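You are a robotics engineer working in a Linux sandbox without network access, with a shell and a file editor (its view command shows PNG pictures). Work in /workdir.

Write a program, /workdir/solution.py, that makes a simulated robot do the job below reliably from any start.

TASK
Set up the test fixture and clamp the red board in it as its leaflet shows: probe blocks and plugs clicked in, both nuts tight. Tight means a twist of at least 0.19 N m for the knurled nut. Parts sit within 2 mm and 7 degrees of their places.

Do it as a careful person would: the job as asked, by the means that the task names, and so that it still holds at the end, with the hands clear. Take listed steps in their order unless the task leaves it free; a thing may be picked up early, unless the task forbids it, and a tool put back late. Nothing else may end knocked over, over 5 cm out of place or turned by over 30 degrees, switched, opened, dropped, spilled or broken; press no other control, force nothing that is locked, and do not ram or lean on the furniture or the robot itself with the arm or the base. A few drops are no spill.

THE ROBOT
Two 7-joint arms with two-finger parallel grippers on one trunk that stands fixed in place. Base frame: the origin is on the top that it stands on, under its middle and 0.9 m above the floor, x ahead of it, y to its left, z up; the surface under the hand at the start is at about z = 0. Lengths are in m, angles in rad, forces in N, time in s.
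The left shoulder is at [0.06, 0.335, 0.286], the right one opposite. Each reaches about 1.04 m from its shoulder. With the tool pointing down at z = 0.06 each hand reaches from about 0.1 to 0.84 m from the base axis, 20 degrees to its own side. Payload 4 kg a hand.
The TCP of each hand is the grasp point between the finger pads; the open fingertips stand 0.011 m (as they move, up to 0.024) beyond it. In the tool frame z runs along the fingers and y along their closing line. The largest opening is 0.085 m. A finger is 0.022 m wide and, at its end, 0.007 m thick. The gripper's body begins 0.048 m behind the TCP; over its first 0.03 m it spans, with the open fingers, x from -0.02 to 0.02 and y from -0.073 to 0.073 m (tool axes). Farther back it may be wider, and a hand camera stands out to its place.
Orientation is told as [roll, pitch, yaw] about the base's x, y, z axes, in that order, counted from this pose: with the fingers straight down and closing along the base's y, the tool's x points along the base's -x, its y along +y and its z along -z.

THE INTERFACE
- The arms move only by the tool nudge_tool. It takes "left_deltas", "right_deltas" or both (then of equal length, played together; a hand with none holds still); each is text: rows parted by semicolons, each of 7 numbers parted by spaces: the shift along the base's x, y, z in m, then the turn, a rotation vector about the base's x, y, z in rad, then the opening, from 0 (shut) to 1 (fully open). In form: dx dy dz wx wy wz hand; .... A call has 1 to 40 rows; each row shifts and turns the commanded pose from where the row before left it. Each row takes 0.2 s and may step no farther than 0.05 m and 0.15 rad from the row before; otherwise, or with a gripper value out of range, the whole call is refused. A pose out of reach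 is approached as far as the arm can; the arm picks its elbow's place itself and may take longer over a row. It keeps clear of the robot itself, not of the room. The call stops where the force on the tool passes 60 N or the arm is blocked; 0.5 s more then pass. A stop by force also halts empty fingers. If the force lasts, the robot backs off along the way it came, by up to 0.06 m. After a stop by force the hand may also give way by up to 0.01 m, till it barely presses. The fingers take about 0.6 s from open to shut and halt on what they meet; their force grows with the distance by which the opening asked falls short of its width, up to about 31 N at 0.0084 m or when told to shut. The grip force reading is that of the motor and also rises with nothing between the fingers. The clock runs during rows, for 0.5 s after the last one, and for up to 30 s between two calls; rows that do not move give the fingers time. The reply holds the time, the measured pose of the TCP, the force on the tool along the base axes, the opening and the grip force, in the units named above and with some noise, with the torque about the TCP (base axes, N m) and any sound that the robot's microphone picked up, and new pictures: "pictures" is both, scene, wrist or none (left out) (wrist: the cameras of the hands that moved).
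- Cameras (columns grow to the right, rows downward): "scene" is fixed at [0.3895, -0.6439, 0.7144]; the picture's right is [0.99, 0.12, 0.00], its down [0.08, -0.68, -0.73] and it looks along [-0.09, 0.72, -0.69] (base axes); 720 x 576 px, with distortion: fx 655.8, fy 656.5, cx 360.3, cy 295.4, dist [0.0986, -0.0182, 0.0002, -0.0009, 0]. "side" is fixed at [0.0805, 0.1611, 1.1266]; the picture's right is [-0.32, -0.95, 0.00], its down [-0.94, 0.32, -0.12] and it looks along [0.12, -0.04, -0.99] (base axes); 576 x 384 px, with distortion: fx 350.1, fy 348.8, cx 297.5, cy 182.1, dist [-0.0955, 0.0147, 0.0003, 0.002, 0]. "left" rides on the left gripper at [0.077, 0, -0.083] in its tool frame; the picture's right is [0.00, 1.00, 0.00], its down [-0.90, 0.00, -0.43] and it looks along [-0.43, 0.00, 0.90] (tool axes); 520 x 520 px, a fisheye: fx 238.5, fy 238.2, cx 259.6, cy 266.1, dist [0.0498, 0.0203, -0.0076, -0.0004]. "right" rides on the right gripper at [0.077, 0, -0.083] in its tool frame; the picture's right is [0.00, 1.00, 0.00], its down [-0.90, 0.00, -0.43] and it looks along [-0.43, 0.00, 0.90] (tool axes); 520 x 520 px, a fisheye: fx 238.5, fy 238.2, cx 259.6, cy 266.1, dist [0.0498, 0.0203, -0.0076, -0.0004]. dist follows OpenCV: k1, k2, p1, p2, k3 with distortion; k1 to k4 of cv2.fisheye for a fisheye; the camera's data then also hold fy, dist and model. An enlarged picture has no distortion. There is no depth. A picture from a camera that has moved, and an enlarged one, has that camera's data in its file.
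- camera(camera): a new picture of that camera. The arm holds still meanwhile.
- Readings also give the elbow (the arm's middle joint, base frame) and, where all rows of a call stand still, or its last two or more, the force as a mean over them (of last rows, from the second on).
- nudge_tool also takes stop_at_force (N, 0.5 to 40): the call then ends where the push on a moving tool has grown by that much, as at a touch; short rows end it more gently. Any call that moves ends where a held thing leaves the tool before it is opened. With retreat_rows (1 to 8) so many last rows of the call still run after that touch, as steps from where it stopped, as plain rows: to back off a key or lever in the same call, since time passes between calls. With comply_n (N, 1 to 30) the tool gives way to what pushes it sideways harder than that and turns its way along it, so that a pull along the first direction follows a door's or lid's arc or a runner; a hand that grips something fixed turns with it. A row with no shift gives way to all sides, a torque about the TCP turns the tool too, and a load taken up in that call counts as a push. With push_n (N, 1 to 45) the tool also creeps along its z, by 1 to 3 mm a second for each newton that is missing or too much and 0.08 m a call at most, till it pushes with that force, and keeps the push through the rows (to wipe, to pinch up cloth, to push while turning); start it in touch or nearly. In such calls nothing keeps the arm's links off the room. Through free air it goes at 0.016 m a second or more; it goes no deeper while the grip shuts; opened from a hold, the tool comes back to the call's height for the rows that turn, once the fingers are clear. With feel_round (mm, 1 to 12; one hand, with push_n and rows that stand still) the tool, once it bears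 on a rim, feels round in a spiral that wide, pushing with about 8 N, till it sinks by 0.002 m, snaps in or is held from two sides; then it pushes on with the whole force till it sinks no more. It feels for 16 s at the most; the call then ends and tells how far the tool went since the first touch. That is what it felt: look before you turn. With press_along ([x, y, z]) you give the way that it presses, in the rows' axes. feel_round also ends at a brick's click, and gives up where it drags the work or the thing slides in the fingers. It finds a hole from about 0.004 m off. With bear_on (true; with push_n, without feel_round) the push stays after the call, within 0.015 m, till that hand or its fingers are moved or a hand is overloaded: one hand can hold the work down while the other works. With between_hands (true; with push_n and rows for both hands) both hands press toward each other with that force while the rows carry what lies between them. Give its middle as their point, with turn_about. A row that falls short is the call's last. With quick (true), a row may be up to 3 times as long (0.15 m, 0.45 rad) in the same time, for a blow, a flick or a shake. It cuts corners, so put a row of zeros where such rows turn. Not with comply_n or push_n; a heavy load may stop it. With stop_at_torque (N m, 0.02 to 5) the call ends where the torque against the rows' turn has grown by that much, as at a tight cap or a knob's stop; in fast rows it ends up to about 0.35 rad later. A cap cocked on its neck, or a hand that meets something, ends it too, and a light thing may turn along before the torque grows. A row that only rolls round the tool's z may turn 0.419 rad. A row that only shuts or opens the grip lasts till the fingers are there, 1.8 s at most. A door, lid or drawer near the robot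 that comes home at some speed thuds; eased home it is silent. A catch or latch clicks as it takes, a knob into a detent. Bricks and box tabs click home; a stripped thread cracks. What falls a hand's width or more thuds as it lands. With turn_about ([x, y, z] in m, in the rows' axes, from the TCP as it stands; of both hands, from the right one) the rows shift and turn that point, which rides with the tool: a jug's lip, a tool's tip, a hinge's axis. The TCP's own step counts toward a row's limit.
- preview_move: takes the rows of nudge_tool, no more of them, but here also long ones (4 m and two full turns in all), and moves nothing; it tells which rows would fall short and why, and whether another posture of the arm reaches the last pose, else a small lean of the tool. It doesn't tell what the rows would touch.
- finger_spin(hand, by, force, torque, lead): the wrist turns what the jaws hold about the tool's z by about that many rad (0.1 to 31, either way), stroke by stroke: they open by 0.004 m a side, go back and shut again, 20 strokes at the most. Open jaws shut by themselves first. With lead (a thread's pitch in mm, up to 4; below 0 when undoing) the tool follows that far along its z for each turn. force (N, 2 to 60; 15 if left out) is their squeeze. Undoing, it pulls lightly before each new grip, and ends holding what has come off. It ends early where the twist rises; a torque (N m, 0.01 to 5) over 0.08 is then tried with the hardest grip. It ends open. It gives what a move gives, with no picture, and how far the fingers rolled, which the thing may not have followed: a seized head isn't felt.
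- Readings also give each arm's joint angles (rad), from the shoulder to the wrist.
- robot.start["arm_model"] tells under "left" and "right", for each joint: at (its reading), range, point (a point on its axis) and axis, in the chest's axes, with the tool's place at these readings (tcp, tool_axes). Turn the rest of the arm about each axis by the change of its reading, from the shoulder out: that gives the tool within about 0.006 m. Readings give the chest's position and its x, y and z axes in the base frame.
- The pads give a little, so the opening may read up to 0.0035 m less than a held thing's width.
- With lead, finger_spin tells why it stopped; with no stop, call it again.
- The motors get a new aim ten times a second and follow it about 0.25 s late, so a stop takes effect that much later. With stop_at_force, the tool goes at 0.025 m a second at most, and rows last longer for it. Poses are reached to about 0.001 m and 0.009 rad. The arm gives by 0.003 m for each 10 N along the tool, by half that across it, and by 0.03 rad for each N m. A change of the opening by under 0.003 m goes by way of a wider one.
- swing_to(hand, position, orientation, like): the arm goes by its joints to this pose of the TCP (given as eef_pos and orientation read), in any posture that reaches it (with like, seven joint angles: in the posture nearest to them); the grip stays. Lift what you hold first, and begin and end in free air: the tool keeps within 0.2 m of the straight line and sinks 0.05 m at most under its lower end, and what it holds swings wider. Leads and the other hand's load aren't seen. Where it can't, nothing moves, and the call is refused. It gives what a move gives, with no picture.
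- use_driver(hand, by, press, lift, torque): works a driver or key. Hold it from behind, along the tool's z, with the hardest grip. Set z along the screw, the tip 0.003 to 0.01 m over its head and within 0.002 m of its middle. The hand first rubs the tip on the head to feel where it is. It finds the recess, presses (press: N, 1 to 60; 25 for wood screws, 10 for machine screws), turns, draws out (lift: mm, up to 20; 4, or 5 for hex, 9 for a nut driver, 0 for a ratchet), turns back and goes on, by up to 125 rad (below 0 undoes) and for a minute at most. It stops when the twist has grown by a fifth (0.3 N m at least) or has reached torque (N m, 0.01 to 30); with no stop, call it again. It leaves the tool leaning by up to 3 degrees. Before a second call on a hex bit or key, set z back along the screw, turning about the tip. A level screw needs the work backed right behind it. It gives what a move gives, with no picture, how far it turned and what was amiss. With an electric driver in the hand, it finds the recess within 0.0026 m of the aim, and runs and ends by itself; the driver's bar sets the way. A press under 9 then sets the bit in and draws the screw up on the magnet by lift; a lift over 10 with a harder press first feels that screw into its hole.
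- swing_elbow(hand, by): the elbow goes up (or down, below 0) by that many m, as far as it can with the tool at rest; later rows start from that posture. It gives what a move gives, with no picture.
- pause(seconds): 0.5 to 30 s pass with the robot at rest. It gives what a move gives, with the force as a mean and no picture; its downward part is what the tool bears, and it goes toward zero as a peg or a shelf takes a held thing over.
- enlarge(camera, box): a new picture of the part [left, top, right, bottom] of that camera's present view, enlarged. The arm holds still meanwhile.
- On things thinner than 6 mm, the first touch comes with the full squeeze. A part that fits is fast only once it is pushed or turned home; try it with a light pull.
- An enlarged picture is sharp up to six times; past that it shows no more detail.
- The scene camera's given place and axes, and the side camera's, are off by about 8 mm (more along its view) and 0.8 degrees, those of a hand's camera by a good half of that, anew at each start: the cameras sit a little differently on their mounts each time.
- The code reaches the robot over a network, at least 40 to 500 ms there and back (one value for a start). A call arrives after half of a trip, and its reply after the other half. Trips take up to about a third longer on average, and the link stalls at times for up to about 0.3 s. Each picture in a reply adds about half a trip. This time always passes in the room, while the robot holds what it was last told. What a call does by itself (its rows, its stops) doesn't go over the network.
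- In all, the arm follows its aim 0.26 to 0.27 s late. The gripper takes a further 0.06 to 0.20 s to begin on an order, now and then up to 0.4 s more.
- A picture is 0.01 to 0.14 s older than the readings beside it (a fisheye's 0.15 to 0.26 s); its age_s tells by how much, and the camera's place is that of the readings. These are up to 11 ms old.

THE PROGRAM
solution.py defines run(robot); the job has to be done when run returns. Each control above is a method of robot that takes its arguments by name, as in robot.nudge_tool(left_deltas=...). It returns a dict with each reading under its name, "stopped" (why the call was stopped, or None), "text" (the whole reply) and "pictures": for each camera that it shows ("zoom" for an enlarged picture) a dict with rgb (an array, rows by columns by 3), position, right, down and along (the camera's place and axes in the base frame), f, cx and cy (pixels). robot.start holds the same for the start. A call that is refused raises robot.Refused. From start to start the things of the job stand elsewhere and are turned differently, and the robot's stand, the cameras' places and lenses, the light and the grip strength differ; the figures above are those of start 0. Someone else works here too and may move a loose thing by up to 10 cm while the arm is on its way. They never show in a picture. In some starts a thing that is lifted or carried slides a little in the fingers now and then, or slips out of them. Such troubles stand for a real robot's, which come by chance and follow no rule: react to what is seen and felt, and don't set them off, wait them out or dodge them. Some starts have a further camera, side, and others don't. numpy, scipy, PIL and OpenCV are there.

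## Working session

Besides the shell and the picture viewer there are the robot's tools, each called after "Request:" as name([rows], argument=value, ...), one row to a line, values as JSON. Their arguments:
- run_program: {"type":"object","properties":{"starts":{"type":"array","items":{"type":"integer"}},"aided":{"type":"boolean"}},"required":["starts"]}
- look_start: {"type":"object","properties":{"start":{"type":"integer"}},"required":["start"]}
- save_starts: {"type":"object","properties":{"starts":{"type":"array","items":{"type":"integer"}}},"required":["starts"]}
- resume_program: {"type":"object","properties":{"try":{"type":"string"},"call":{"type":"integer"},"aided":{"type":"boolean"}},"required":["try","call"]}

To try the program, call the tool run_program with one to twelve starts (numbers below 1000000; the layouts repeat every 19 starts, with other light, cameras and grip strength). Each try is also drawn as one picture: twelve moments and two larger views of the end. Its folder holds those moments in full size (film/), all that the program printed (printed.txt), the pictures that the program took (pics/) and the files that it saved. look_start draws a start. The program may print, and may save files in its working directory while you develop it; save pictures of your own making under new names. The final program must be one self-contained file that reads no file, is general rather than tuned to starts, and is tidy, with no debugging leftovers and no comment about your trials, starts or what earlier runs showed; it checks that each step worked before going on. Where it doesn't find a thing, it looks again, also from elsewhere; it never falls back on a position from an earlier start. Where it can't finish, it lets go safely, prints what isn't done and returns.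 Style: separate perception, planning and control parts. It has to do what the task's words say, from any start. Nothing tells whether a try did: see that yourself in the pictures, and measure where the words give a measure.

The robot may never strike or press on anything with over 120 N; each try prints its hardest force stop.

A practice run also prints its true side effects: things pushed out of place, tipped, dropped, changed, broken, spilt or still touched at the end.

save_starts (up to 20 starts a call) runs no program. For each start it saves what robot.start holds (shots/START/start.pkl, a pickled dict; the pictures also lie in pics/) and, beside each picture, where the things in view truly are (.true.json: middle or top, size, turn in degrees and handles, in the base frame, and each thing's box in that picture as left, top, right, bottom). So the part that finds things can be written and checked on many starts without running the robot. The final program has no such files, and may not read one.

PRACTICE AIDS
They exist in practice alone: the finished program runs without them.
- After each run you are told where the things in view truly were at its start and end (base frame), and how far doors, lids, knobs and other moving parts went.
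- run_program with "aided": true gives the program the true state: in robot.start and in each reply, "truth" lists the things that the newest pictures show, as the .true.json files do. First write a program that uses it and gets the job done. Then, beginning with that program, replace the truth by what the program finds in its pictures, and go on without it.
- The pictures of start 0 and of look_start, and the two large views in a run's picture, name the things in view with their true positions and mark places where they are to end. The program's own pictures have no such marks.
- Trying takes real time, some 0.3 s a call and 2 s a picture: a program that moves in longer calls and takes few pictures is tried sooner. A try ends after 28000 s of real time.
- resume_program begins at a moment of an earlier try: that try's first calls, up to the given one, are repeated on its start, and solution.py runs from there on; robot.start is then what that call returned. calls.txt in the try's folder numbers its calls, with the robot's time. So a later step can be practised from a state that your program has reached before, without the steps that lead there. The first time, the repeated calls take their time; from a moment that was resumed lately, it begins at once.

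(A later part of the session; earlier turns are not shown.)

```bash
cd /workdir && cat src/a_base.py src/b_things.py
```

```text
"""Set up the bed-of-nails test fixture and clamp the red board in it.

The file has these parts: geometry, the things of the job, perception, planning, control and the job itself.
Lengths are in metres and poses are 4 x 4 matrices in the robot's base frame, unless a comment says otherwise.
"""
import contextlib
import copy
import itertools
import re
from dataclasses import dataclass, field

import cv2
import numpy as np
from scipy.optimize import least_squares
from scipy.spatial.transform import Rotation

# ======================================================================================================================
# Geometry
# ======================================================================================================================

MM = 0.001
X, Y, Z = np.eye(3)


def dot(a, b):
    return np.einsum("...i,...i->...", a, b)


def length_of(v):
    return np.sqrt(dot(v, v))


def unit(v):
    return v / (length_of(v)[..., None] + 1e-12)


def turn(vector):
    """The rotation matrix of a rotation vector."""
    return cv2.Rodrigues(np.asarray(vector, float))[0]


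def turn_vector(rotation):
    return Rotation.from_matrix(rotation).as_rotvec()


def turn_onto(a, b):
    """The smallest rotation that takes the unit vector a to the unit vector b."""
    axis = np.cross(a, b)
    if np.linalg.norm(axis) < 1e-9:
        axis = np.cross(a, X if abs(a[0]) < 0.9 else Y)
    return turn(unit(axis) * np.arccos(np.clip(a @ b, -1, 1)))


def frame(position=(0, 0, 0), rotation=np.eye(3)):
    pose = np.eye(4)
    pose[:3, :3], pose[:3, 3] = rotation, position
    return pose


def inverse(pose):
    return frame(-pose[:3, :3].T @ pose[:3, 3], pose[:3, :3].T)


def apply(pose, points):
    return np.asarray(points) @ pose[:3, :3].T + pose[:3, 3]


def shifted(pose, step):
    return frame(pose[:3, 3] + step, pose[:3, :3])


def heading(vector):
    return np.arctan2(vector[..., 1], vector[..., 0])


def tilt(pose):
    """The angle between a pose's z axis and the vertical."""
    return np.arccos(np.clip(pose[2, 2], -1, 1))


def levelled(pose):
    """The upright pose on the bench that is nearest to this one."""
    return frame(pose[:3, 3] * [1, 1, 0], turn(heading(pose[:3, 0]) * Z))


def gap(a, b):
    """The distance and the angle between two poses."""
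    return np.linalg.norm(a[:3, 3] - b[:3, 3]), np.linalg.norm(turn_vector(a[:3, :3] @ b[:3, :3].T))


class Shape:
    """A rigid body of upright boxes and cylinders with flat marks on it, given in millimetres.

    boxes, panes, bristles: (x, y, foot, top, length, width); panes are see-through, and bristles also have no edges.
    rounds: (x, y, foot, top, radius).  circles: (x, y, z, radius).  oblongs: (x, y, z, length, width).
    pitch: the spacing of points on its edges.
    """

    def __init__(self, boxes=(), rounds=(), panes=(), bristles=(), circles=(), oblongs=(), pitch=1.5):
        self.boxes, self.panes, self.bristles = (np.reshape(b, (-1, 6)) * MM for b in (boxes, panes, bristles))
        self.rounds = np.reshape(rounds, (-1, 5)) * MM
        self.pitch = pitch * MM
        pieces, hull = [], [self._corners(x, y, top, length, width) for x, y, _, top, length, width in self.bristles]
        for x, y, foot, top, length, width in [*self.boxes, *self.panes]:
            low, high = self._corners(x, y, foot, length, width), self._corners(x, y, top, length, width)
            pieces += self._loop(low) + self._loop(high) + [self._line(a, b) for a, b in zip(low, high)]
            hull += [low, high]
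        for x, y, foot, top, radius in self.rounds:
            rims = [self._circle(x, y, z, radius) for z in (foot, top)]
            pieces += rims
            hull += [points for points, _ in rims]
        pieces += [self._circle(*c) for c in np.reshape(circles, (-1, 4)) * MM]
        for oblong in np.reshape(oblongs, (-1, 5)) * MM:
            pieces += self._loop(self._corners(*oblong))
        self.points, self.tangents = (np.vstack(a) for a in zip(*pieces))
        self.hull = np.vstack(hull)
        self.middle = (self.hull.min(0) + self.hull.max(0)) / 2
        self.reach = np.linalg.norm(self.hull - self.middle, axis=1).max()

    @staticmethod
    def _corners(x, y, z, length, width):
        return np.array([[x + a * length / 2, y + b * width / 2, z] for a, b in ((-1, -1), (1, -1), (1, 1), (-1, 1))])

    def _line(self, a, b):
        n = min(max(round(length_of(b - a) / self.pitch), 1), 24)
        return a + (np.arange(0.5, n) / n)[:, None] * (b - a), np.ones((n, 1)) * unit(b - a)

    def _loop(self, corners):
        return [self._line(a, b) for a, b in zip(corners, np.roll(corners, -1, 0))]

    def _circle(self, x, y, z, radius):
        angles = np.linspace(0, 2 * np.pi, max(12, round(2 * np.pi * radius / self.pitch)), endpoint=False)
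        out = np.c_[np.cos(angles), np.sin(angles), 0 * angles]
        return [x, y, z] + radius * out, np.cross(Z, out)

    def edges(self, eye):
        """Points and tangents of the edges and outlines that are in view from the eye (all in the shape's frame)."""
        pieces = [(self.points, self.tangents)]
        for x, y, foot, top, radius in self.rounds:
            to_eye = eye - [x, y, 0]
            spread = np.arccos(min(1, radius / (np.hypot(*to_eye[:2]) + 1e-9)))
            for angle in heading(to_eye) + np.array([-spread, spread]):
                side = np.array([x + radius * np.cos(angle), y + radius * np.sin(angle), 0])
                pieces.append(self._line(side + foot * Z, side + top * Z))
        points, tangents = (np.vstack(a) for a in zip(*pieces))
        keep = ~self.hides(points, eye) & (np.abs(dot(tangents, unit(eye - points))) < 0.93)
        return points[keep], tangents[keep]

    def hides(self, points, eye, margin=-0.1 * MM):
        """Which points have the shape, grown by the margin, between themselves and the eye."""
        hidden, start = np.zeros(len(points), bool), np.ascontiguousarray(points.T)
        way = eye[:, None] - start + 1e-12
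        for x, y, foot, top, length, width in self.boxes:
            low = (np.array([[x - length / 2], [y - width / 2], [foot]]) - margin - start) / way
            high = (np.array([[x + length / 2], [y + width / 2], [top]]) + margin - start) / way
            hidden |= np.minimum(low, high).max(0, initial=0) < np.maximum(low, high).min(0, initial=1)
        for x, y, foot, top, radius in self.rounds:
            low, high = (foot - margin - start[2]) / way[2], (top + margin - start[2]) / way[2]
            first, last = np.maximum(np.minimum(low, high), 0), np.minimum(np.maximum(low, high), 1)
            u, v = start[0] - x, start[1] - y
            nearest = np.minimum(np.maximum(-(u * way[0] + v * way[1]) / (way[0] ** 2 + way[1] ** 2), first), last)
            hidden |= (first < last) & (np.hypot(u + nearest * way[0], v + nearest * way[1]) < radius + margin)
        return hidden

    def distance(self, points):
        """The signed distance of points (in the shape's frame) from its surface."""
        x, y, z = np.moveaxis(points, -1, 0)
        excesses = [(abs(x - b[0]) - b[4] / 2, abs(y - b[1]) - b[5] / 2, np.maximum(b[2] - z, z - b[3]))
                    for b in [*self.boxes, *self.panes, *self.bristles]]
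        excesses += [(np.hypot(x - r[0], y - r[1]) - r[4], np.maximum(r[2] - z, z - r[3])) for r in self.rounds]
        nearest = np.full(x.shape, np.inf)
        for excess in map(np.array, excesses):
            nearest = np.minimum(nearest, np.sqrt((excess.clip(0) ** 2).sum(0)) + excess.max(0).clip(None, 0))
        return nearest

    def resting(self, rotation, x, y, level=0.0):
        """The pose with this rotation in which the middle is over (x, y) and the lowest point is at the level."""
        middle = rotation @ self.middle
        return frame([x - middle[0], y - middle[1], level - (self.hull @ rotation[2]).min()], rotation)


def distance_from(solids, points):
    """The distance of the points from the nearest of the solids, which are (shape, pose) pairs."""
    return np.min([shape.distance(apply(inverse(pose), points)) for shape, pose in solids], axis=0)


# ======================================================================================================================
# The things of the job and the leaflet's steps (sizes in millimetres)
# ======================================================================================================================

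SIDES = (-1, 1)
DECK, STUD_TOP, TRAY = 36, 95, 13

BENCH = Shape(boxes=[(0, 0, -500, 0, 5000, 5000)], pitch=5000)

# The fixture's frame lies on the bench under its middle: x runs to the leaflet's right, y away from the sockets.
FIXTURE = Shape(
    boxes=[(0, 0, 0, 24, 219.5, 169.5), (0, 18, 24, DECK, 214, 116)]
    + [(34 * a, -66.3, 24, 33.4, 33, 13.5) for a in SIDES],
    rounds=[(92 * a, 18, DECK, STUD_TOP - 1.5, 3) for a in SIDES],
    circles=[(56 * a, 18 + 32 * b, DECK, r) for a in SIDES for b in SIDES for r in (3, 6.05)],
    oblongs=[(24 * a, 18 + 19 * b, DECK, 24.5, 10.5) for a in SIDES for b in SIDES], pitch=2.5)

# Colours as (hue in degrees, its tolerance, least and most saturation, least and most brightness), the bench being white.
COLOURS = {"deck": (44, 10, 0.25, 0.5, 0.55, 1.3), "ledge": (212, 15, 0.17, 0.42, 0.25, 0.8),
           "red": (0, 12, 0.25, 1, 0.2, 3), "orange": (22, 9, 0.42, 1, 0.3, 3), "yellow": (44, 12, 0.47, 1, 0.25, 3),
           "blue": (224, 15, 0.38, 1, 0.25, 3), "purple": (265, 20, 0.25, 1, 0.2, 3), "black": (0, 180, 0, 0.3, 0, 0.3),
           "dark": (0, 180, 0, 0.25, 0, 0.5), "pane": (205, 15, 0.04, 0.16, 0.7, 1.2),
           "pale": (0, 180, 0, 0.18, 0.5, 3), "steel": (220, 80, 0.01, 0.18, 0.3, 3), "white": (45, 80, 0.005, 0.18, 0.4, 3)}

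# The leaflet's frame lies in the middle of its lower edge, with y running up the sheet.
LEAFLET = Shape(boxes=[(0, 150, -2, 0, 421, 300)], pitch=8,
                oblongs=[(0, 137.5, 0, 402, 263), (0, 138, 0, 402, 88), (0, 181.5, 0, 202, 175)])
LEAFLET_STAND = Shape(boxes=[(0, 150, -250, 0, 430, 300)], pitch=100)
BIN = Shape(panes=[(0, 0, 0, 102, 160, 204)], pitch=8)
SPOOL = Shape(rounds=[(0, 0, 0, 48, 30)], circles=[(0, 0, z, 30.2) for z in (3, 45)], pitch=4)
LARGE_TRAY, SMALL_TRAY = (Shape(boxes=[(0, 0, 0, TRAY, *size)], pitch=6) for size in ((209, 149), (88, 199)))

# What stands round the work: about where it is sought (m ahead of the robot and left of the fixture), its stance and
# how far from there it may be.
FURNISHINGS = [(LEAFLET, (0.56, 0, 0), turn(-Z * np.pi / 2) @ turn(X * np.pi / 3), 0.2),
               (BIN, (0.38, -0.58, 0), np.eye(3), 0.15), *[(SPOOL, (0.18, -0.56, 0), np.eye(3), 0.15)] * 2,
               (LARGE_TRAY, (0.33, 0.24, 0), np.eye(3), 0.17), (SMALL_TRAY, (0.25, -0.27, 0), np.eye(3), 0.17)]

ON_SIDE = (turn(X * np.pi / 2), turn(Y * np.pi / 2))
ON_HEAD = turn(X * np.pi)


@dataclass(frozen=True, eq=False)
class Kind:
    """A kind of part.  Its frame lies under its middle when it stands as it does in the fixture.

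    hold: (foot, top, length, width) of the piece that the fingers take.  floor: how far down they may reach on it.
    yaws: in how many ways it fits its place.  rests: the other ways in which it can lie on the bench.
    entry: its way down from the first touch to its seat.  push: the force that seats it, in N.
    fair: the share of its edges that a close picture has to bear out for a pose to be relied on.
    clicks: it has a catch.  thread: the last part of its way down, for which it has to be screwed.
    """
    shape: Shape
    hold: tuple
    floor: float
    yaws: int
    rests: tuple
    entry: float
    push: float
    fair: float
    clicks: bool = False
    thread: float = 0

    @property
    def round(self):
        return self.yaws > 2

    @property
    def large(self):
        return self.shape.reach > 0.05

    @property
    def core(self):
        """The middle of the hold."""
        return Z * (self.hold[0] + self.hold[1]) / 2 * MM

    def level(self, pose):
        """The height of the part's lowest point."""
        return apply(pose, self.shape.hull)[:, 2].min()

    def reversed(self, pose):
        """The pose in which the part looks much the same, but lies the other way round."""
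        return pose @ frame(self.core, turn(np.pi * (Z if self.large else X))) @ frame(-self.core)


STEM, COLLAR = (0, 0, 0, 9.3, 2.8), (0, 0, 9.3, 24.6, 5.95)
BLOCK = Kind(Shape(boxes=[(0, 0, 0, 7.6, 24, 10), (0, 0, 7.6, 18.9, 29.7, 15.8)], bristles=[(0, 0, 18.9, 23.2, 22, 8.5)]),
             hold=(7.6, 18.9, 29.7, 15.8), floor=9.5, yaws=2, rests=(*ON_SIDE, ON_HEAD),
             entry=7.6, push=25, fair=0.58, clicks=True)
PIN = Kind(Shape(rounds=[STEM, COLLAR, (0, 0, 24.6, 29.5, 1.9)], pitch=1),
           hold=(9.3, 24.6, 12, 12), floor=10.8, yaws=24, rests=ON_SIDE[:1], entry=9, push=10, fair=0.53)
POST = Kind(Shape(rounds=[STEM, COLLAR], pitch=1),
            hold=(9.3, 24.6, 12, 12), floor=10.8, yaws=24, rests=(ON_SIDE[0], ON_HEAD), entry=9, push=10, fair=0.5)
BOARD = Kind(Shape(boxes=[(0, 0, 0, 1.6, 128, 80), (0, 0, 1.6, 14.2, 26.4, 20.5), (-8, -32.5, 1.6, 9.5, 44, 6.8)],
                   circles=[(56 * a, 32 * a, 1.6, r) for a in SIDES for r in (2.24, 4.2)],
                   oblongs=[(-37.7, 4, 3, 11, 11), (36, 4, 3, 11, 11)], pitch=2),
             hold=(1.6, 14.2, 26.4, 20.5), floor=4, yaws=1, rests=(), entry=6.4, push=8, fair=0.47)
SLEEVE = Kind(Shape(rounds=[(0, 0, 0, 39.8, 8.9)], circles=[(0, 0, z, 3.45) for z in (0, 39.8)]),
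              hold=(14, 39.8, 17.8, 17.8), floor=16, yaws=24, rests=ON_SIDE[:1], entry=STUD_TOP - DECK, push=8, fair=0.58)
PLATE = Kind(Shape(boxes=[(0, 0, 30, 51.7, 48.8, 16.3)], panes=[(0, 0, 22, 30, 214, 84)],
                   rounds=[(40 * a, 22 * b, 0, 22, 4) for a in SIDES for b in SIDES],
                   circles=[(92 * a, 0, z, 3.6) for a in SIDES for z in (22, 30)], pitch=2),
             hold=(30, 51.7, 48.8, 16.3), floor=33, yaws=2, rests=(), entry=19, push=8, fair=0.38)
NUT = Kind(Shape(rounds=[(0, 0, 0, 4.5, 6.5), (0, 0, 4.5, 15.2, 12.6)], circles=[(0, 0, z, 3.3) for z in (0, 15)]),
           hold=(4.5, 15, 26, 26), floor=4.5, yaws=24, rests=(ON_SIDE[0], ON_HEAD),
           entry=11, push=8, fair=0.56, thread=4.8)
PLUG = Kind(Shape(boxes=[(0, 0, 0, 8.4, 27, 8), (0, 0, 8.4, 30.7, 34.2, 14)]),
            hold=(8.4, 30.7, 34, 14.5), floor=14, yaws=2, rests=(*ON_SIDE, ON_HEAD),
            entry=5.4, push=25, fair=0.45, clicks=True)


@dataclass(eq=False)
class Part:
    """A part and its seat in the fixture's frame.

    pose: where it lies, in the base frame, or None while it is held or lost.  place: where it was last known to be.
    vague: it lies on something else, so askew or so hard to make out that its pose is in doubt.
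    fast: it was felt to go home, to click or to be tight.  seated: it was then also seen in its seat.
    """
    name: str
    kind: Kind
    colour: str
    seat: tuple
    pose: np.ndarray = None
    place: np.ndarray = None
    vague: bool = False
    fast: bool = False
    seated: bool = False
    goes: int = 0
    searches: int = 0
    failed_grips: list = field(default_factory=list)

    @property
    def sort(self):
        return self.kind, self.colour

    @property
    def home(self):
        return frame(np.array(self.seat) * MM)

    @property
    def standard(self):
        """The score asked of a fit of this part.  It is lowered with each go, as the light may be poor."""
        return max(0.27, self.kind.fair - 0.015 * self.goes)

    def misfit(self, pose):
        """How far a pose in the fixture's frame is beside the seat and above it, and by what angle it is off."""
        off, sector = apply(pose, self.kind.core) - apply(self.home, self.kind.core), 2 * np.pi / self.kind.yaws
        yaw = 0 if self.kind.round else (heading(pose[:3, 0]) + sector / 2) % sector - sector / 2
        return length_of(off[:2]), off[2], max(tilt(pose), abs(yaw))


def leaflet_steps():
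    """The parts in the leaflet's order."""
    return [Part("red probe block", BLOCK, "red", (-24, 37, 28.4)),
            Part("yellow probe block", BLOCK, "yellow", (24, 37, 28.4)),
            Part("blue probe block", BLOCK, "blue", (-24, -1, 28.4)),
            Part("orange probe block", BLOCK, "orange", (24, -1, 28.4)),
            Part("front locating pin", PIN, "steel", (-56, -14, 27)),
            Part("back locating pin", PIN, "steel", (56, 50, 27)),
            Part("back support post", POST, "white", (-56, 50, 27)),
            Part("front support post", POST, "white", (56, -14, 27)),
            Part("red board", BOARD, "red", (0, 18, 52.1)),
            Part("left stop sleeve", SLEEVE, "black", (-92, 18, DECK)),
            Part("right stop sleeve", SLEEVE, "black", (92, 18, DECK)),
            Part("pressure plate", PLATE, "dark", (0, 18, 54)),
            Part("left knurled nut", NUT, "yellow", (-92, 18, 84)),
            Part("right knurled nut", NUT, "yellow", (92, 18, 84)),
            Part("purple plug", PLUG, "purple", (-34, -66.3, 28)),
            Part("white plug", PLUG, "white", (34, -66.3, 28))]
```

```bash
cd /workdir && cat src/f_control.py
```

```text
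# ======================================================================================================================
# Control: one hand, its fingers and its camera
# ======================================================================================================================

LIGHT_PUSH = 6
THREAD_PITCH = 1
# The twists, in N m, that a nut is given: the lower one if the pads slip at the higher.  Both exceed the 0.19 asked for.
NUT_TWISTS = 0.3, 0.24


class Trouble(Exception):
    """A step did not go as planned."""


class Hand:
    """One arm with its gripper and its camera.  held is the (shape, pose in the tool's frame) that it carries."""

    def __init__(self, robot, side):
        self.robot, self.side = robot, side
        first, second = robot.start["arm_model"][side]["point"][:2]
        self.arm = Arm(np.array(robot.start["chest position"]) + [first[0], first[1], second[2]])
        self.lens = View(robot.start["pictures"][side])
        self.offset = (self.lens.given @ inverse(CAMERA))[:3, 3] - robot.start[f"{side}_eef_pos"]
        self.sounds = set()
        self.read(robot.start)
        self.mount = np.eye(4)
        self.opening, self.held, self.gripped = FULL_OPENING, None, 0.0

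    def read(self, reply):
        rotation = Rotation.from_euler("xyz", reply[f"{self.side}_orientation"]).as_matrix() @ np.diag([-1, 1, -1])
        self.pose = frame(reply[f"{self.side}_eef_pos"] + self.offset, rotation)
        self.elbow = np.array(reply[f"{self.side}_elbow"])
        self.width = reply[f"{self.side}_grip_width"]
        self.report = reply["text"]
        self.sounds.update(*(re.findall(r"\w+", line) for line in self.report.splitlines() if "heard" in line))
        return reply

    def call(self, control, **arguments):
        try:
            return control(**arguments)
        except self.robot.Refused as refusal:
            raise Trouble(f"the robot refused a call ({refusal})") from refusal

    def balls(self):
        return hand_balls(self.width, self.held)

    def solids(self):
        return self.arm.solids(self.pose, self.elbow)

    def load(self):
        """What the hand carries, as a list of (shape, pose) pairs."""
        return [(self.held[0], self.pose @ self.held[1])] if self.held else []

    def effort(self, goal):
        """How far the arm has to pan and the wrist to spin to come to the goal."""
        return np.abs(self.arm.state(goal) - self.arm.state(self.pose)) @ [2, 2, 2, 1, 1, 1]

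    def play(self, poses, still=0, **options):
        """Moves through the poses, one row each, and then stands still for some rows.  Tells whether it got there."""
        steps = []
        for before, after in zip([self.pose, *poses], poses):
            distance, angle = gap(after, before)
            count = 1 + int(max(distance / ROW_SHIFT, angle / ROW_TURN) / 1.13)
            steps += [np.r_[(after - before)[:3, 3], turn_vector(after[:3, :3] @ before[:3, :3].T)] / count] * count
        rows = [" ".join(f"{v:.5f}" for v in (*step, self.opening / FULL_OPENING)) for step in steps + [np.zeros(6)] * still]
        for first in range(0, len(rows), 40):
            options[f"{self.side}_deltas"] = "; ".join(rows[first:first + 40])
            if self.read(self.call(self.robot.nudge_tool, **options))["stopped"] or "out of reach" in self.report:
                return False
        return True

    def line(self, goal, pace=ROW_SHIFT):
        """Poses one row apart on the straight line to the goal."""
        shift, swing = goal[:3, 3] - self.pose[:3, 3], turn_vector(goal[:3, :3] @ self.pose[:3, :3].T)
        count = 1 + int(max(np.linalg.norm(shift) / pace, np.linalg.norm(swing) / ROW_TURN))
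        return [frame(self.pose[:3, 3] + shift * k / count, turn(swing * k / count) @ self.pose[:3, :3])
                for k in range(1, count + 1)]

    def go(self, goal, pace=ROW_SHIFT, still=2, **options):
        return self.play(self.line(goal, pace), still, **options)

    def settle(self, goal, **options):
        """Goes slowly to the goal, and tries again where the joints' friction leaves it well off."""
        for _ in range(3):
            if not self.go(goal, 0.01, **options):
                return False
            distance, angle = gap(self.pose, goal)
            if distance < 1.6 * MM and angle < 0.012:
                break
        return True

    def grip(self, opening):
        self.opening = opening
        self.play([], still=1)

    def press(self, force, feel=None):
        """Pushes straight down with this force, feeling round for an opening within that many millimetres."""
        options = {"feel_round": feel} if feel else {}
        self.play([], still=5, push_n=force, press_along=[0, 0, -1], **options)

    def holds(self, width):
        """Whether something about this wide is between the pads."""
        return "left the tool" not in self.report and abs(self.width - width) < 4.5 * MM

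    def carries(self):
        return self.held is not None and self.holds(self.gripped)

    def check_hold(self):
        if not self.carries():
            raise Trouble("it slipped out of the fingers")

    def tighten(self, level):
        """Runs the held nut down its thread and tells whether it came to the wanted twist.  The fingers end open.

        The hand is kept over the stud, and no lower than the level at which the nut is home.
        """
        x, y, _ = self.pose[:3, 3]
        for twist in np.repeat(NUT_TWISTS, 3).tolist():
            self.read(self.call(self.robot.finger_spin, hand=self.side, by=31, lead=THREAD_PITCH, torque=twist))
            self.opening = self.width
            if "torque asked" in self.report or "nothing" in self.report:
                break
            upright = turn_onto(self.pose[:3, 2], -Z) @ self.pose[:3, :3]
            self.go(frame([x, y, max(self.pose[2, 3], level + 1 * MM)], upright), 0.01)
        return "torque asked" in self.report

    def raise_elbow(self):
        """Brings the elbow back up, if it has swung aside."""
        short = self.arm.elbows(self.pose[None])[0, 2] - self.elbow[2]
        if short > 0.02:
            with contextlib.suppress(self.robot.Refused):
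                self.read(self.robot.swing_elbow(hand=self.side, by=float(short)))

    def picture(self, box=None, cover=()):
        """A picture from the hand's camera, enlarged to the box if there is one."""
        if box is None:
            picture = self.call(self.robot.camera, camera=self.side)["pictures"][self.side]
        else:
            picture = self.call(self.robot.enlarge, camera=self.side, box=[int(v) for v in box])["pictures"]["zoom"]
        view = View(picture, self.mount, cover, self.lens.white)
        self.pose = view.given @ inverse(CAMERA)
        view.cover.append((fingers(self.width), self.pose))
        return view

    def pixels(self, points):
        self.lens.pose = self.pose @ CAMERA @ self.mount
        return self.lens.project(points).clip(0, len(self.lens.rgb))

    def box(self, middle, half):
        middle = np.clip(middle, half, len(self.lens.rgb) - half)
        return (*(middle - half), *(middle + half))

    def look(self, points, cover=()):
        """An enlarged picture of the region that holds the points."""
        pixels, size = self.pixels(points), len(self.lens.rgb)
        half = np.clip(np.ptp(pixels, axis=0).max() / 2, size / 12, size / 2.5)
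        return self.picture(self.box((pixels.min(0) + pixels.max(0)) / 2, half), cover)

    def tiles(self, points, cover=()):
        """Enlarged pictures that together show the points."""
        pixels = self.pixels(points)
        low, extent = pixels.min(0) - 8, np.ptp(pixels, axis=0) + 16
        counts = np.ceil(extent / 190)
        sizes = extent / counts
        return [self.picture(self.box(low + (cell + 0.5) * sizes, max(45, sizes.max() / 2 + 6)), cover)
                for cell in np.unique((pixels - low) // sizes, axis=0)]
```

```bash
cd /workdir && cat src/g_job.py
```

```text
# ======================================================================================================================
# The job
# ======================================================================================================================

class Job:
    """Surveys the bench and fits the parts in the leaflet's order, checking each step."""

    GOES = 28

    def __init__(self, robot):
        self.hands = [Hand(robot, side) for side in ("left", "right")]
        self.busy, self.eyes = self.hands[1], []
        spotted = spot_fixture([hand.lens for hand in self.hands])
        if spotted.score < SURE:
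            spotted = max(spotted, spot_fixture([View(robot.start["pictures"]["scene"])]), key=lambda fit: fit.score)
        self.world = World([hand.arm for hand in self.hands], spotted.pose)

    # ---- moving about

    def other(self, hand):
        return self.hands[hand is self.hands[0]]

    def travel(self, hand, goal):
        """Takes the hand to the goal by a clear route: the other arm makes way or, if it cannot, is gone round."""
        for round_other in (False, True):
            solids = self.world.solids(hand.arm) + (self.other(hand).solids() if round_other else [])
            way = hand.arm.route(hand.pose, goal, hand.balls(), solids)
            if way is not None and self.make_way(hand, way, 0.04) > 0.005:
                break
        else:
            raise Trouble(f"there is no clear route for the {hand.side} hand")
        self.busy = hand
        if not hand.play(way, still=2):
            raise Trouble(f"the {hand.side} hand was stopped on its way")

    def make_way(self, busy, way, margin):
        """Parks the idle arm, unless it keeps the margin from the busy arm's way already.  Returns the clearance."""
        def clearance(solids):
            return min(margin + 0.04, 0.05 * busy.arm.room(way, balls, solids).min())

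        idle, balls = self.other(busy), busy.balls()
        balls[:, 4] = 0.05
        present = clearance(idle.solids())
        if present < margin:
            parks, solids = self.world.parks[idle.arm], self.world.solids(idle.arm)
            gains = np.array([clearance(idle.arm.solids(park)) - 0.002 * idle.effort(park) for park in parks]) - present
            gains -= idle.arm.cost(parks, idle.balls(), solids) / 50
            for k in np.argsort(-gains)[:(gains > 0.005).sum()]:
                route = idle.arm.route(idle.pose, parks[k], idle.balls(), solids + busy.solids())
                if route is not None and idle.play(route):
                    break
        return clearance(idle.solids())

    # ---- looking round

    def scan(self, low, high):
        """Takes the hands high over the bench between two corners.  Yields each lookout's hand, wide view and tiles."""
        places, choices, body = Chart(low, high, 0.035).points().reshape(-1, 3), [], self.world.body()
        for hand in self.hands:
            poses = hand.arm.aloft(np.arange(-1.34, 1.6, 0.22), (0.41, 0.48), (-2.2, -1.5, -0.7, 0.7, 1.5, 2.2))
            free = hand.arm.room(poses, hand_balls(FULL_OPENING), self.world.solids(hand.arm))
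            choices += [(hand, pose) for pose in poses[free > 1.5]]
        chosen = choose_lookouts(np.array([pose for _, pose in choices]), places, body, 3, self.eyes)
        while chosen:
            chosen.sort(key=lambda k: choices[k][0].effort(choices[k][1]) + 9 * (choices[k][0] is not self.busy))
            hand, pose = choices[chosen.pop(0)]
            hand.opening = FULL_OPENING
            self.eyes.append((pose @ CAMERA)[:3, 3])
            try:
                self.travel(hand, pose)
            except Trouble:
                continue
            cover = body + self.other(hand).solids()
            wide = hand.picture(None, cover)
            wide.white = bench_white(wide.rgb)
            yield hand, wide, hand.tiles(places[sight(pose, places, body) > 0], cover)

    def survey(self):
        """Looks over the whole bench: finds the fixture, how the cameras sit, the furnishings and the parts."""
        for _ in range(3):
            world, shots, closeups = self.world, [], ([], [])
            for hand, wide, tiles in self.scan(*world.area):
                shots.append((hand, wide, tiles))
                closeups[self.hands.index(hand)].append(hand.look(around(FIXTURE, world.fixture, 0.02), wide.cover))
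            mounts, world.fixture, count = calibrate(closeups, world.fixture)
            if count >= 2:
                break
            self.world = World(world.arms, spot_fixture([wide for _, wide, _ in shots]).pose)
        else:
            raise Trouble("the fixture was not found")
        for hand, mount in zip(self.hands, mounts):
            hand.mount = mount
        for hand, wide, tiles in shots:
            for view in (wide, *tiles):
                view.pose = view.given @ hand.mount
        world.furnishings = find_furnishings([wide for _, wide, _ in shots], world.middle, world.fixture)
        self.find_parts(shots, *world.area)
        for hand in (self.busy, self.other(self.busy)):
            with contextlib.suppress(Trouble):
                if not self.calibrate(hand):
                    self.find_fixture(hand)
                    self.calibrate(hand)

    def find_parts(self, shots, low, high):
        world, chart = self.world, Chart(low, high, 0.7 * MM)
        views = [overhead(wide, tiles, chart) for _, wide, tiles in shots]
        search = Search(views, chart, world.body() + world.cover() + [(FIXTURE, world.fixture)], world.doubts)
        world.note(search.find(world.lost()))

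    def search(self, part):
        """Looks for a lost part: in turn round the place where it was, farther from there, and all over the bench."""
        low, high = self.world.area
        part.searches += 1
        if part.place is not None and part.searches % 3:
            low, high = (np.clip(part.place + a * 0.15 * (part.searches % 3), low, high) for a in SIDES)
        shots = list(self.scan(low, high))
        if shots:
            self.find_parts(shots, low, high)
        if part.pose is None:
            raise Trouble("it was not found")

    def circle(self, hand, points, distances, cover):
        """Views of the points from these distances, each from another side."""
        hand.opening, views, taken = FULL_OPENING, [], []
        for distance in distances:
            poses, costs = viewpoints(hand.arm, points.mean(0), distance, self.world.solids(hand.arm))
            costs += 0.1 * np.abs(hand.arm.joints(poses)[1][:, 4] - hand.arm.joints(hand.pose[None])[1][0, 4])
            costs -= [min([1.1] + [gap(pose, before)[1] for before in taken]) for pose in poses]
            for k in np.argsort(costs)[:min(4, np.isfinite(costs).sum())]:
                with contextlib.suppress(Trouble):
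                    self.travel(hand, poses[k])
                    views.append(hand.look(points, cover))
                    taken.append(hand.pose)
                    break
        if not views:
            raise Trouble(f"the {hand.side} hand cannot get a close look")
        return views

    def calibrate(self, hand):
        """Looks at the bare fixture to learn exactly how the hand's camera sits on its mount.  Tells whether it did."""
        world = self.world
        views = self.circle(hand, around(FIXTURE, world.fixture, 0.01), (0.33, 0.24, 0.3, 0.24, 0.27), world.known_parts())
        mounts, fixture, count = calibrate([views], world.fixture)
        if count >= 3:
            hand.mount, world.fixture = mounts[0], fixture
        return count >= 3

    def find_fixture(self, hand):
        """Looks down from high up for a fixture that may have been moved."""
        world = self.world
        self.travel(hand, shifted(hand.pose, max(0, 0.22 - hand.pose[2, 3]) * Z))
        pose = sought([hand.picture()], FIXTURE, world.fixture, grid(0.13, 0.006), 0.006, np.arange(-12, 13) * 0.05)
        fit = fit_fixture([hand.look(around(FIXTURE, pose, 0.02), hand.load())], pose, 0.01)
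        if fit.score > (LIKELY + SURE) / 2:
            world.fixture = levelled(fit.pose)

    # ---- the steps for one part

    def inspect(self, hand, part, transfer, margin):
        """Views of a part with this margin, from beside and then from above its grip."""
        world, hover = self.world, shifted(transfer.pick, HOVER * Z)
        hand.opening, views = transfer.grip.opening, []
        steps = np.array([0.02 * Z + turn(Z * k * np.pi / 6) @ X * size for size in (0.07, 0.035) for k in range(12)])
        asides = np.array([shifted(hover, step) for step in steps])
        costs = hand.arm.cost(asides, hand_balls(hand.opening), world.solids(hand.arm))
        costs += (unit(steps) @ hover[:3, 0]).clip(0) - 30 * length_of(steps)
        for pose in [asides[costs.argmin()]] * int(np.isfinite(costs.min())) + [hover]:
            self.travel(hand, pose)
            views.append(hand.look(around(part.kind.shape, part.pose, margin), world.cover(part)))
        return views

    def measure(self, part, views):
        """Notes how a part lies in the views."""
        world, views = self.world, [view.behind(FIXTURE, self.world.fixture) for view in views]
        fit = confirm(views, *part.sort, part.pose)
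        for rival in world.rivals(part) if fit.score else []:
            seen = fit_instead(views, *rival.sort, fit.pose)
            if seen.outdoes(fit) and seen.score > rival.standard:
                rival.pose, fit.score = seen.pose, 0.0
                break
        if fit.score < 0.36:
            world.doubt(part)
            raise Trouble("it is not where it was")
        part.pose, part.place, part.searches = fit.pose, fit.pose[:3, 3], 0
        sunk = distance_from(world.things(part), apply(fit.pose, part.kind.shape.hull)).min() < -3 * MM
        unclear = sunk or fit.score < part.standard or tilt(fit.pose) > 0.3
        part.vague = unclear and not lies_flat(part.kind, fit.pose) and not world.in_place(part)

    def reconsider(self, part):
        """Looks closely at a part that seems to lie where it cannot be gripped.  Returns a transfer for it."""
        world, points = self.world, around(part.kind.shape, part.pose, 0.02)
        hand = min(self.hands, key=lambda hand: length_of(hand.arm.shoulder - points[0]))
        self.measure(part, self.circle(hand, points, (0.2, 0.2), world.cover(part)))
        transfer = world.plan(part, hand.arm)
        if transfer is None:
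            world.doubt(part)
            raise Trouble("there is no way to grip it")
        return transfer

    def follow_fixture(self, views):
        """Notes where the fixture stands in close views, and tells whether they show it."""
        seen = fit_fixture(views, self.world.fixture, 0.01)
        if seen.score > LIKELY:
            self.world.fixture = levelled(seen.pose)
        return seen.score > LIKELY

    def sits(self, part, views):
        """Whether the views show the part in its seat."""
        world = self.world
        self.follow_fixture([view.behind(part.kind.shape, world.seat(part)) for view in views])
        fit = fit_seated([view.behind(FIXTURE, world.fixture) for view in views], part.kind, world.seat(part))
        beside, _, angle = part.misfit(inverse(world.fixture) @ fit.pose)
        return fit.score > 0.42 and beside < 1.8 * MM and angle < 0.07

    def take(self, hand, part, grip):
        """Comes down on a part and grips it."""
        pick = part.pose @ grip.tool
        hand.go(shifted(pick, 0.025 * Z), 0.02)
        if not hand.settle(pick, stop_at_force=6) and gap(hand.pose, pick)[0] > 3 * MM:
            if len(part.failed_grips) % 3 == 0:
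                self.world.doubt(part)
            raise Trouble("the fingers met something")
        hand.grip(0)
        if hand.holds(0):
            self.world.doubt(part)
        if not hand.holds(grip.width):
            raise Trouble("the fingers missed it")
        in_hand = shifted(inverse(grip.tool), apply(inverse(hand.pose), pick[:3, 3]) * [1, 0, 1])
        hand.held, hand.gripped = (part.kind.shape, in_hand), grip.width
        part.pose, part.vague, part.fast = None, False, False

    def aim(self, hand, part, goal):
        """The tool's pose in which the held part is at the goal, which is given in the fixture's frame; or None."""
        world, [(shape, expected)] = self.world, hand.load()
        wide = hand.look(around(shape, world.seat(part), 0.06), world.known_parts() + hand.load())
        if not self.follow_fixture([wide]):
            self.find_fixture(hand)
            return None
        close = hand.look(around(shape, expected, 0.012), world.things())
        held = fit_held(close, part.kind, hand.pose @ hand.held[1], hand.pose)
        if held.score < part.standard:
            raise Trouble("it does not sit between the fingers as it should")
        hand.held = shape, inverse(hand.pose) @ held.pose
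        return world.fixture @ goal @ inverse(hand.held[1])

    def drive(self, hand, part, level, feel):
        """Pushes the held part down, feeling round if it does not go straight in.  The hand is at the level when the
        part is home.  Tells whether it went in as far as a push takes it."""
        def height():
            return (hand.pose[2, 3] - level) / MM - kind.thread

        kind = part.kind
        hand.sounds.clear()
        hand.press(LIGHT_PUSH)
        hand.press(kind.push, feel if height() > 2 else None)
        sunk = height() < min((kind.entry - kind.thread) / 2, 5)
        if not kind.clicks:
            return sunk
        if sunk and "snap" not in hand.sounds:
            hand.press(1.4 * kind.push)
        return "snap" in hand.sounds

    def insert(self, hand, part, transfer):
        """Carries the held part over its seat and pushes it in.  Returns the hand's level for the part being home."""
        world, short = self.world, transfer.grip.short
        goal, entry = shifted(inverse(world.fixture) @ transfer.goal, short * Z), part.kind.entry * MM - short
        for feel in (3, 4, 5):
            self.travel(hand, shifted(world.fixture @ goal @ inverse(hand.held[1]), (entry + STANDOFF) * Z))
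            hand.check_hold()
            home = self.aim(hand, part, goal)
            if home is not None:
                hand.settle(shifted(home, (entry + 3 * MM) * Z), stop_at_force=LIGHT_PUSH)
                hand.check_hold()
                if self.drive(hand, part, home[2, 3], feel):
                    return home[2, 3]
                hand.check_hold()
                hand.go(frame([*hand.pose[:2, 3], home[2, 3] + entry + STANDOFF], hand.pose[:3, :3]), 0.01)
        raise Trouble("it does not go in")

    def let_go(self, hand, part):
        """Opens the fingers and lifts the hand clear."""
        part.pose, hand.held = hand.pose @ hand.held[1], None
        hand.grip(max(hand.opening, hand.gripped + PLAY_TO_LEAVE))
        hand.go(shifted(hand.pose, 0.04 * Z), 0.02)
        hand.raise_elbow()

    def lay_down(self, hand, part, goal):
        """Carries the held part to a goal on the bench."""
        place = goal @ inverse(hand.held[1])
        self.travel(hand, shifted(place, 0.03 * Z))
        hand.check_hold()
        hand.go(shifted(place, 8 * MM * Z), 0.01, stop_at_force=3)
        hand.press(2)
        self.let_go(hand, part)

    def seat(self, hand, part, transfer, level):
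        """Seats the held part and checks it.  A level is given if it stands in its seat already."""
        world = self.world
        if level is None or not self.drive(hand, part, level, 2):
            level = self.insert(hand, part, transfer)
        part.fast = hand.tighten(level) if part.kind.thread else not transfer.grip.short
        self.let_go(hand, part)
        if "pop" in hand.sounds:
            world.loosen(part)
        if part.fast:
            view = hand.look(around(part.kind.shape, world.seat(part), 0.04), world.known_parts(part))
            part.seated = self.sits(part, [view])

    def approach(self, hand, part, transfer):
        """Brings the hand over a part and looks at it closely.  A part that is fast may then prove to be seated."""
        world = self.world
        self.make_way(hand, np.array([transfer.pick, transfer.goal @ transfer.grip.tool]), 0.1)
        at_seat = length_of((part.pose - world.seat(part))[:3, 3]) < 0.015
        views = self.inspect(hand, part, transfer, 0.04 if at_seat else 0.015)
        part.seated = at_seat and self.sits(part, views) and part.fast
        if not part.seated:
            self.measure(part, views)
            beside, above, angle = world.misfit(part)
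            part.seated = part.fast and max(beside, above) < 2 * MM and angle < 0.1

    def fit(self, part):
        """One go at a part: it is seated, or laid down for a better grip, or found to lie otherwise than thought."""
        world = self.world
        if part.pose is None:
            self.search(part)
        transfer = world.plan(part, self.busy.arm) or self.reconsider(part)
        hand, grip = self.hands[world.arms.index(transfer.arm)], transfer.grip
        part.failed_grips.append((hand.arm, transfer.pick))
        self.approach(hand, part, transfer)
        distance, angle = gap(transfer.pick, part.pose @ grip.tool)
        if part.seated or distance > 5 * MM or angle > 0.15 or part.vague and transfer.seating:
            part.failed_grips.pop()
            return
        in_place, above = world.in_place(part), world.misfit(part)[1]
        self.take(hand, part, grip)
        part.failed_grips.pop()
        if transfer.seating:
            self.seat(hand, part, transfer, hand.pose[2, 3] - above if in_place else None)
        else:
            self.lay_down(hand, part, transfer.goal)

    def recover(self, part):
        """After a trouble, lays down what a hand still holds and lifts the hand clear."""
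        hand, world = self.busy, self.world
        for goal in world.set_downs(hand.arm, part, hand.pose, hand.held[1], hand.gripped) if hand.carries() else []:
            if hand.carries():
                with contextlib.suppress(Trouble):
                    self.lay_down(hand, part, goal)
        if hand.carries():
            hand.go(shifted(hand.pose, -hand.pose[2, 3] * Z), 0.01, stop_at_force=3)
            self.let_go(hand, part)
        if hand.held:
            world.lose(part)
            part.place, hand.held = hand.pose[:3, 3], None
        if hand.opening == 0:
            hand.grip(min(hand.width + 0.015, FULL_OPENING))
        if hand.pose[2, 3] < 0.14:
            hand.go(shifted(hand.pose, 0.05 * Z), 0.02)
        hand.raise_elbow()

    def work(self):
        """Fits the parts in their order.  Raises Trouble if one of them cannot be fitted."""
        reasons = {}
        while part := next((part for part in self.world.parts if not part.seated), None):
            if part.goes == self.GOES:
                raise Trouble(f"{part.name}: {reasons.get(part, 'it is not seen in its seat')}")
            part.goes += 1
            try:
                self.fit(part)
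            except Trouble as trouble:
                reasons[part] = trouble
                self.recover(part)

    def withdraw(self):
        """Takes both hands up and clear of the work."""
        for hand in self.hands:
            if hand.pose[2, 3] < 0.2:
                with contextlib.suppress(Trouble):
                    self.travel(hand, shifted(hand.pose, (0.24 - hand.pose[2, 3]) * Z))


def run(robot):
    job = Job(robot)
    try:
        job.survey()
        job.work()
    except Trouble as trouble:
        print(f"Stopped ({trouble}).")
    job.withdraw()
    left = [part.name for part in job.world.parts if not part.seated]
    print(f"Not done: {', '.join(left)}." if left else "Done: the board is clamped in the fixture.")
```

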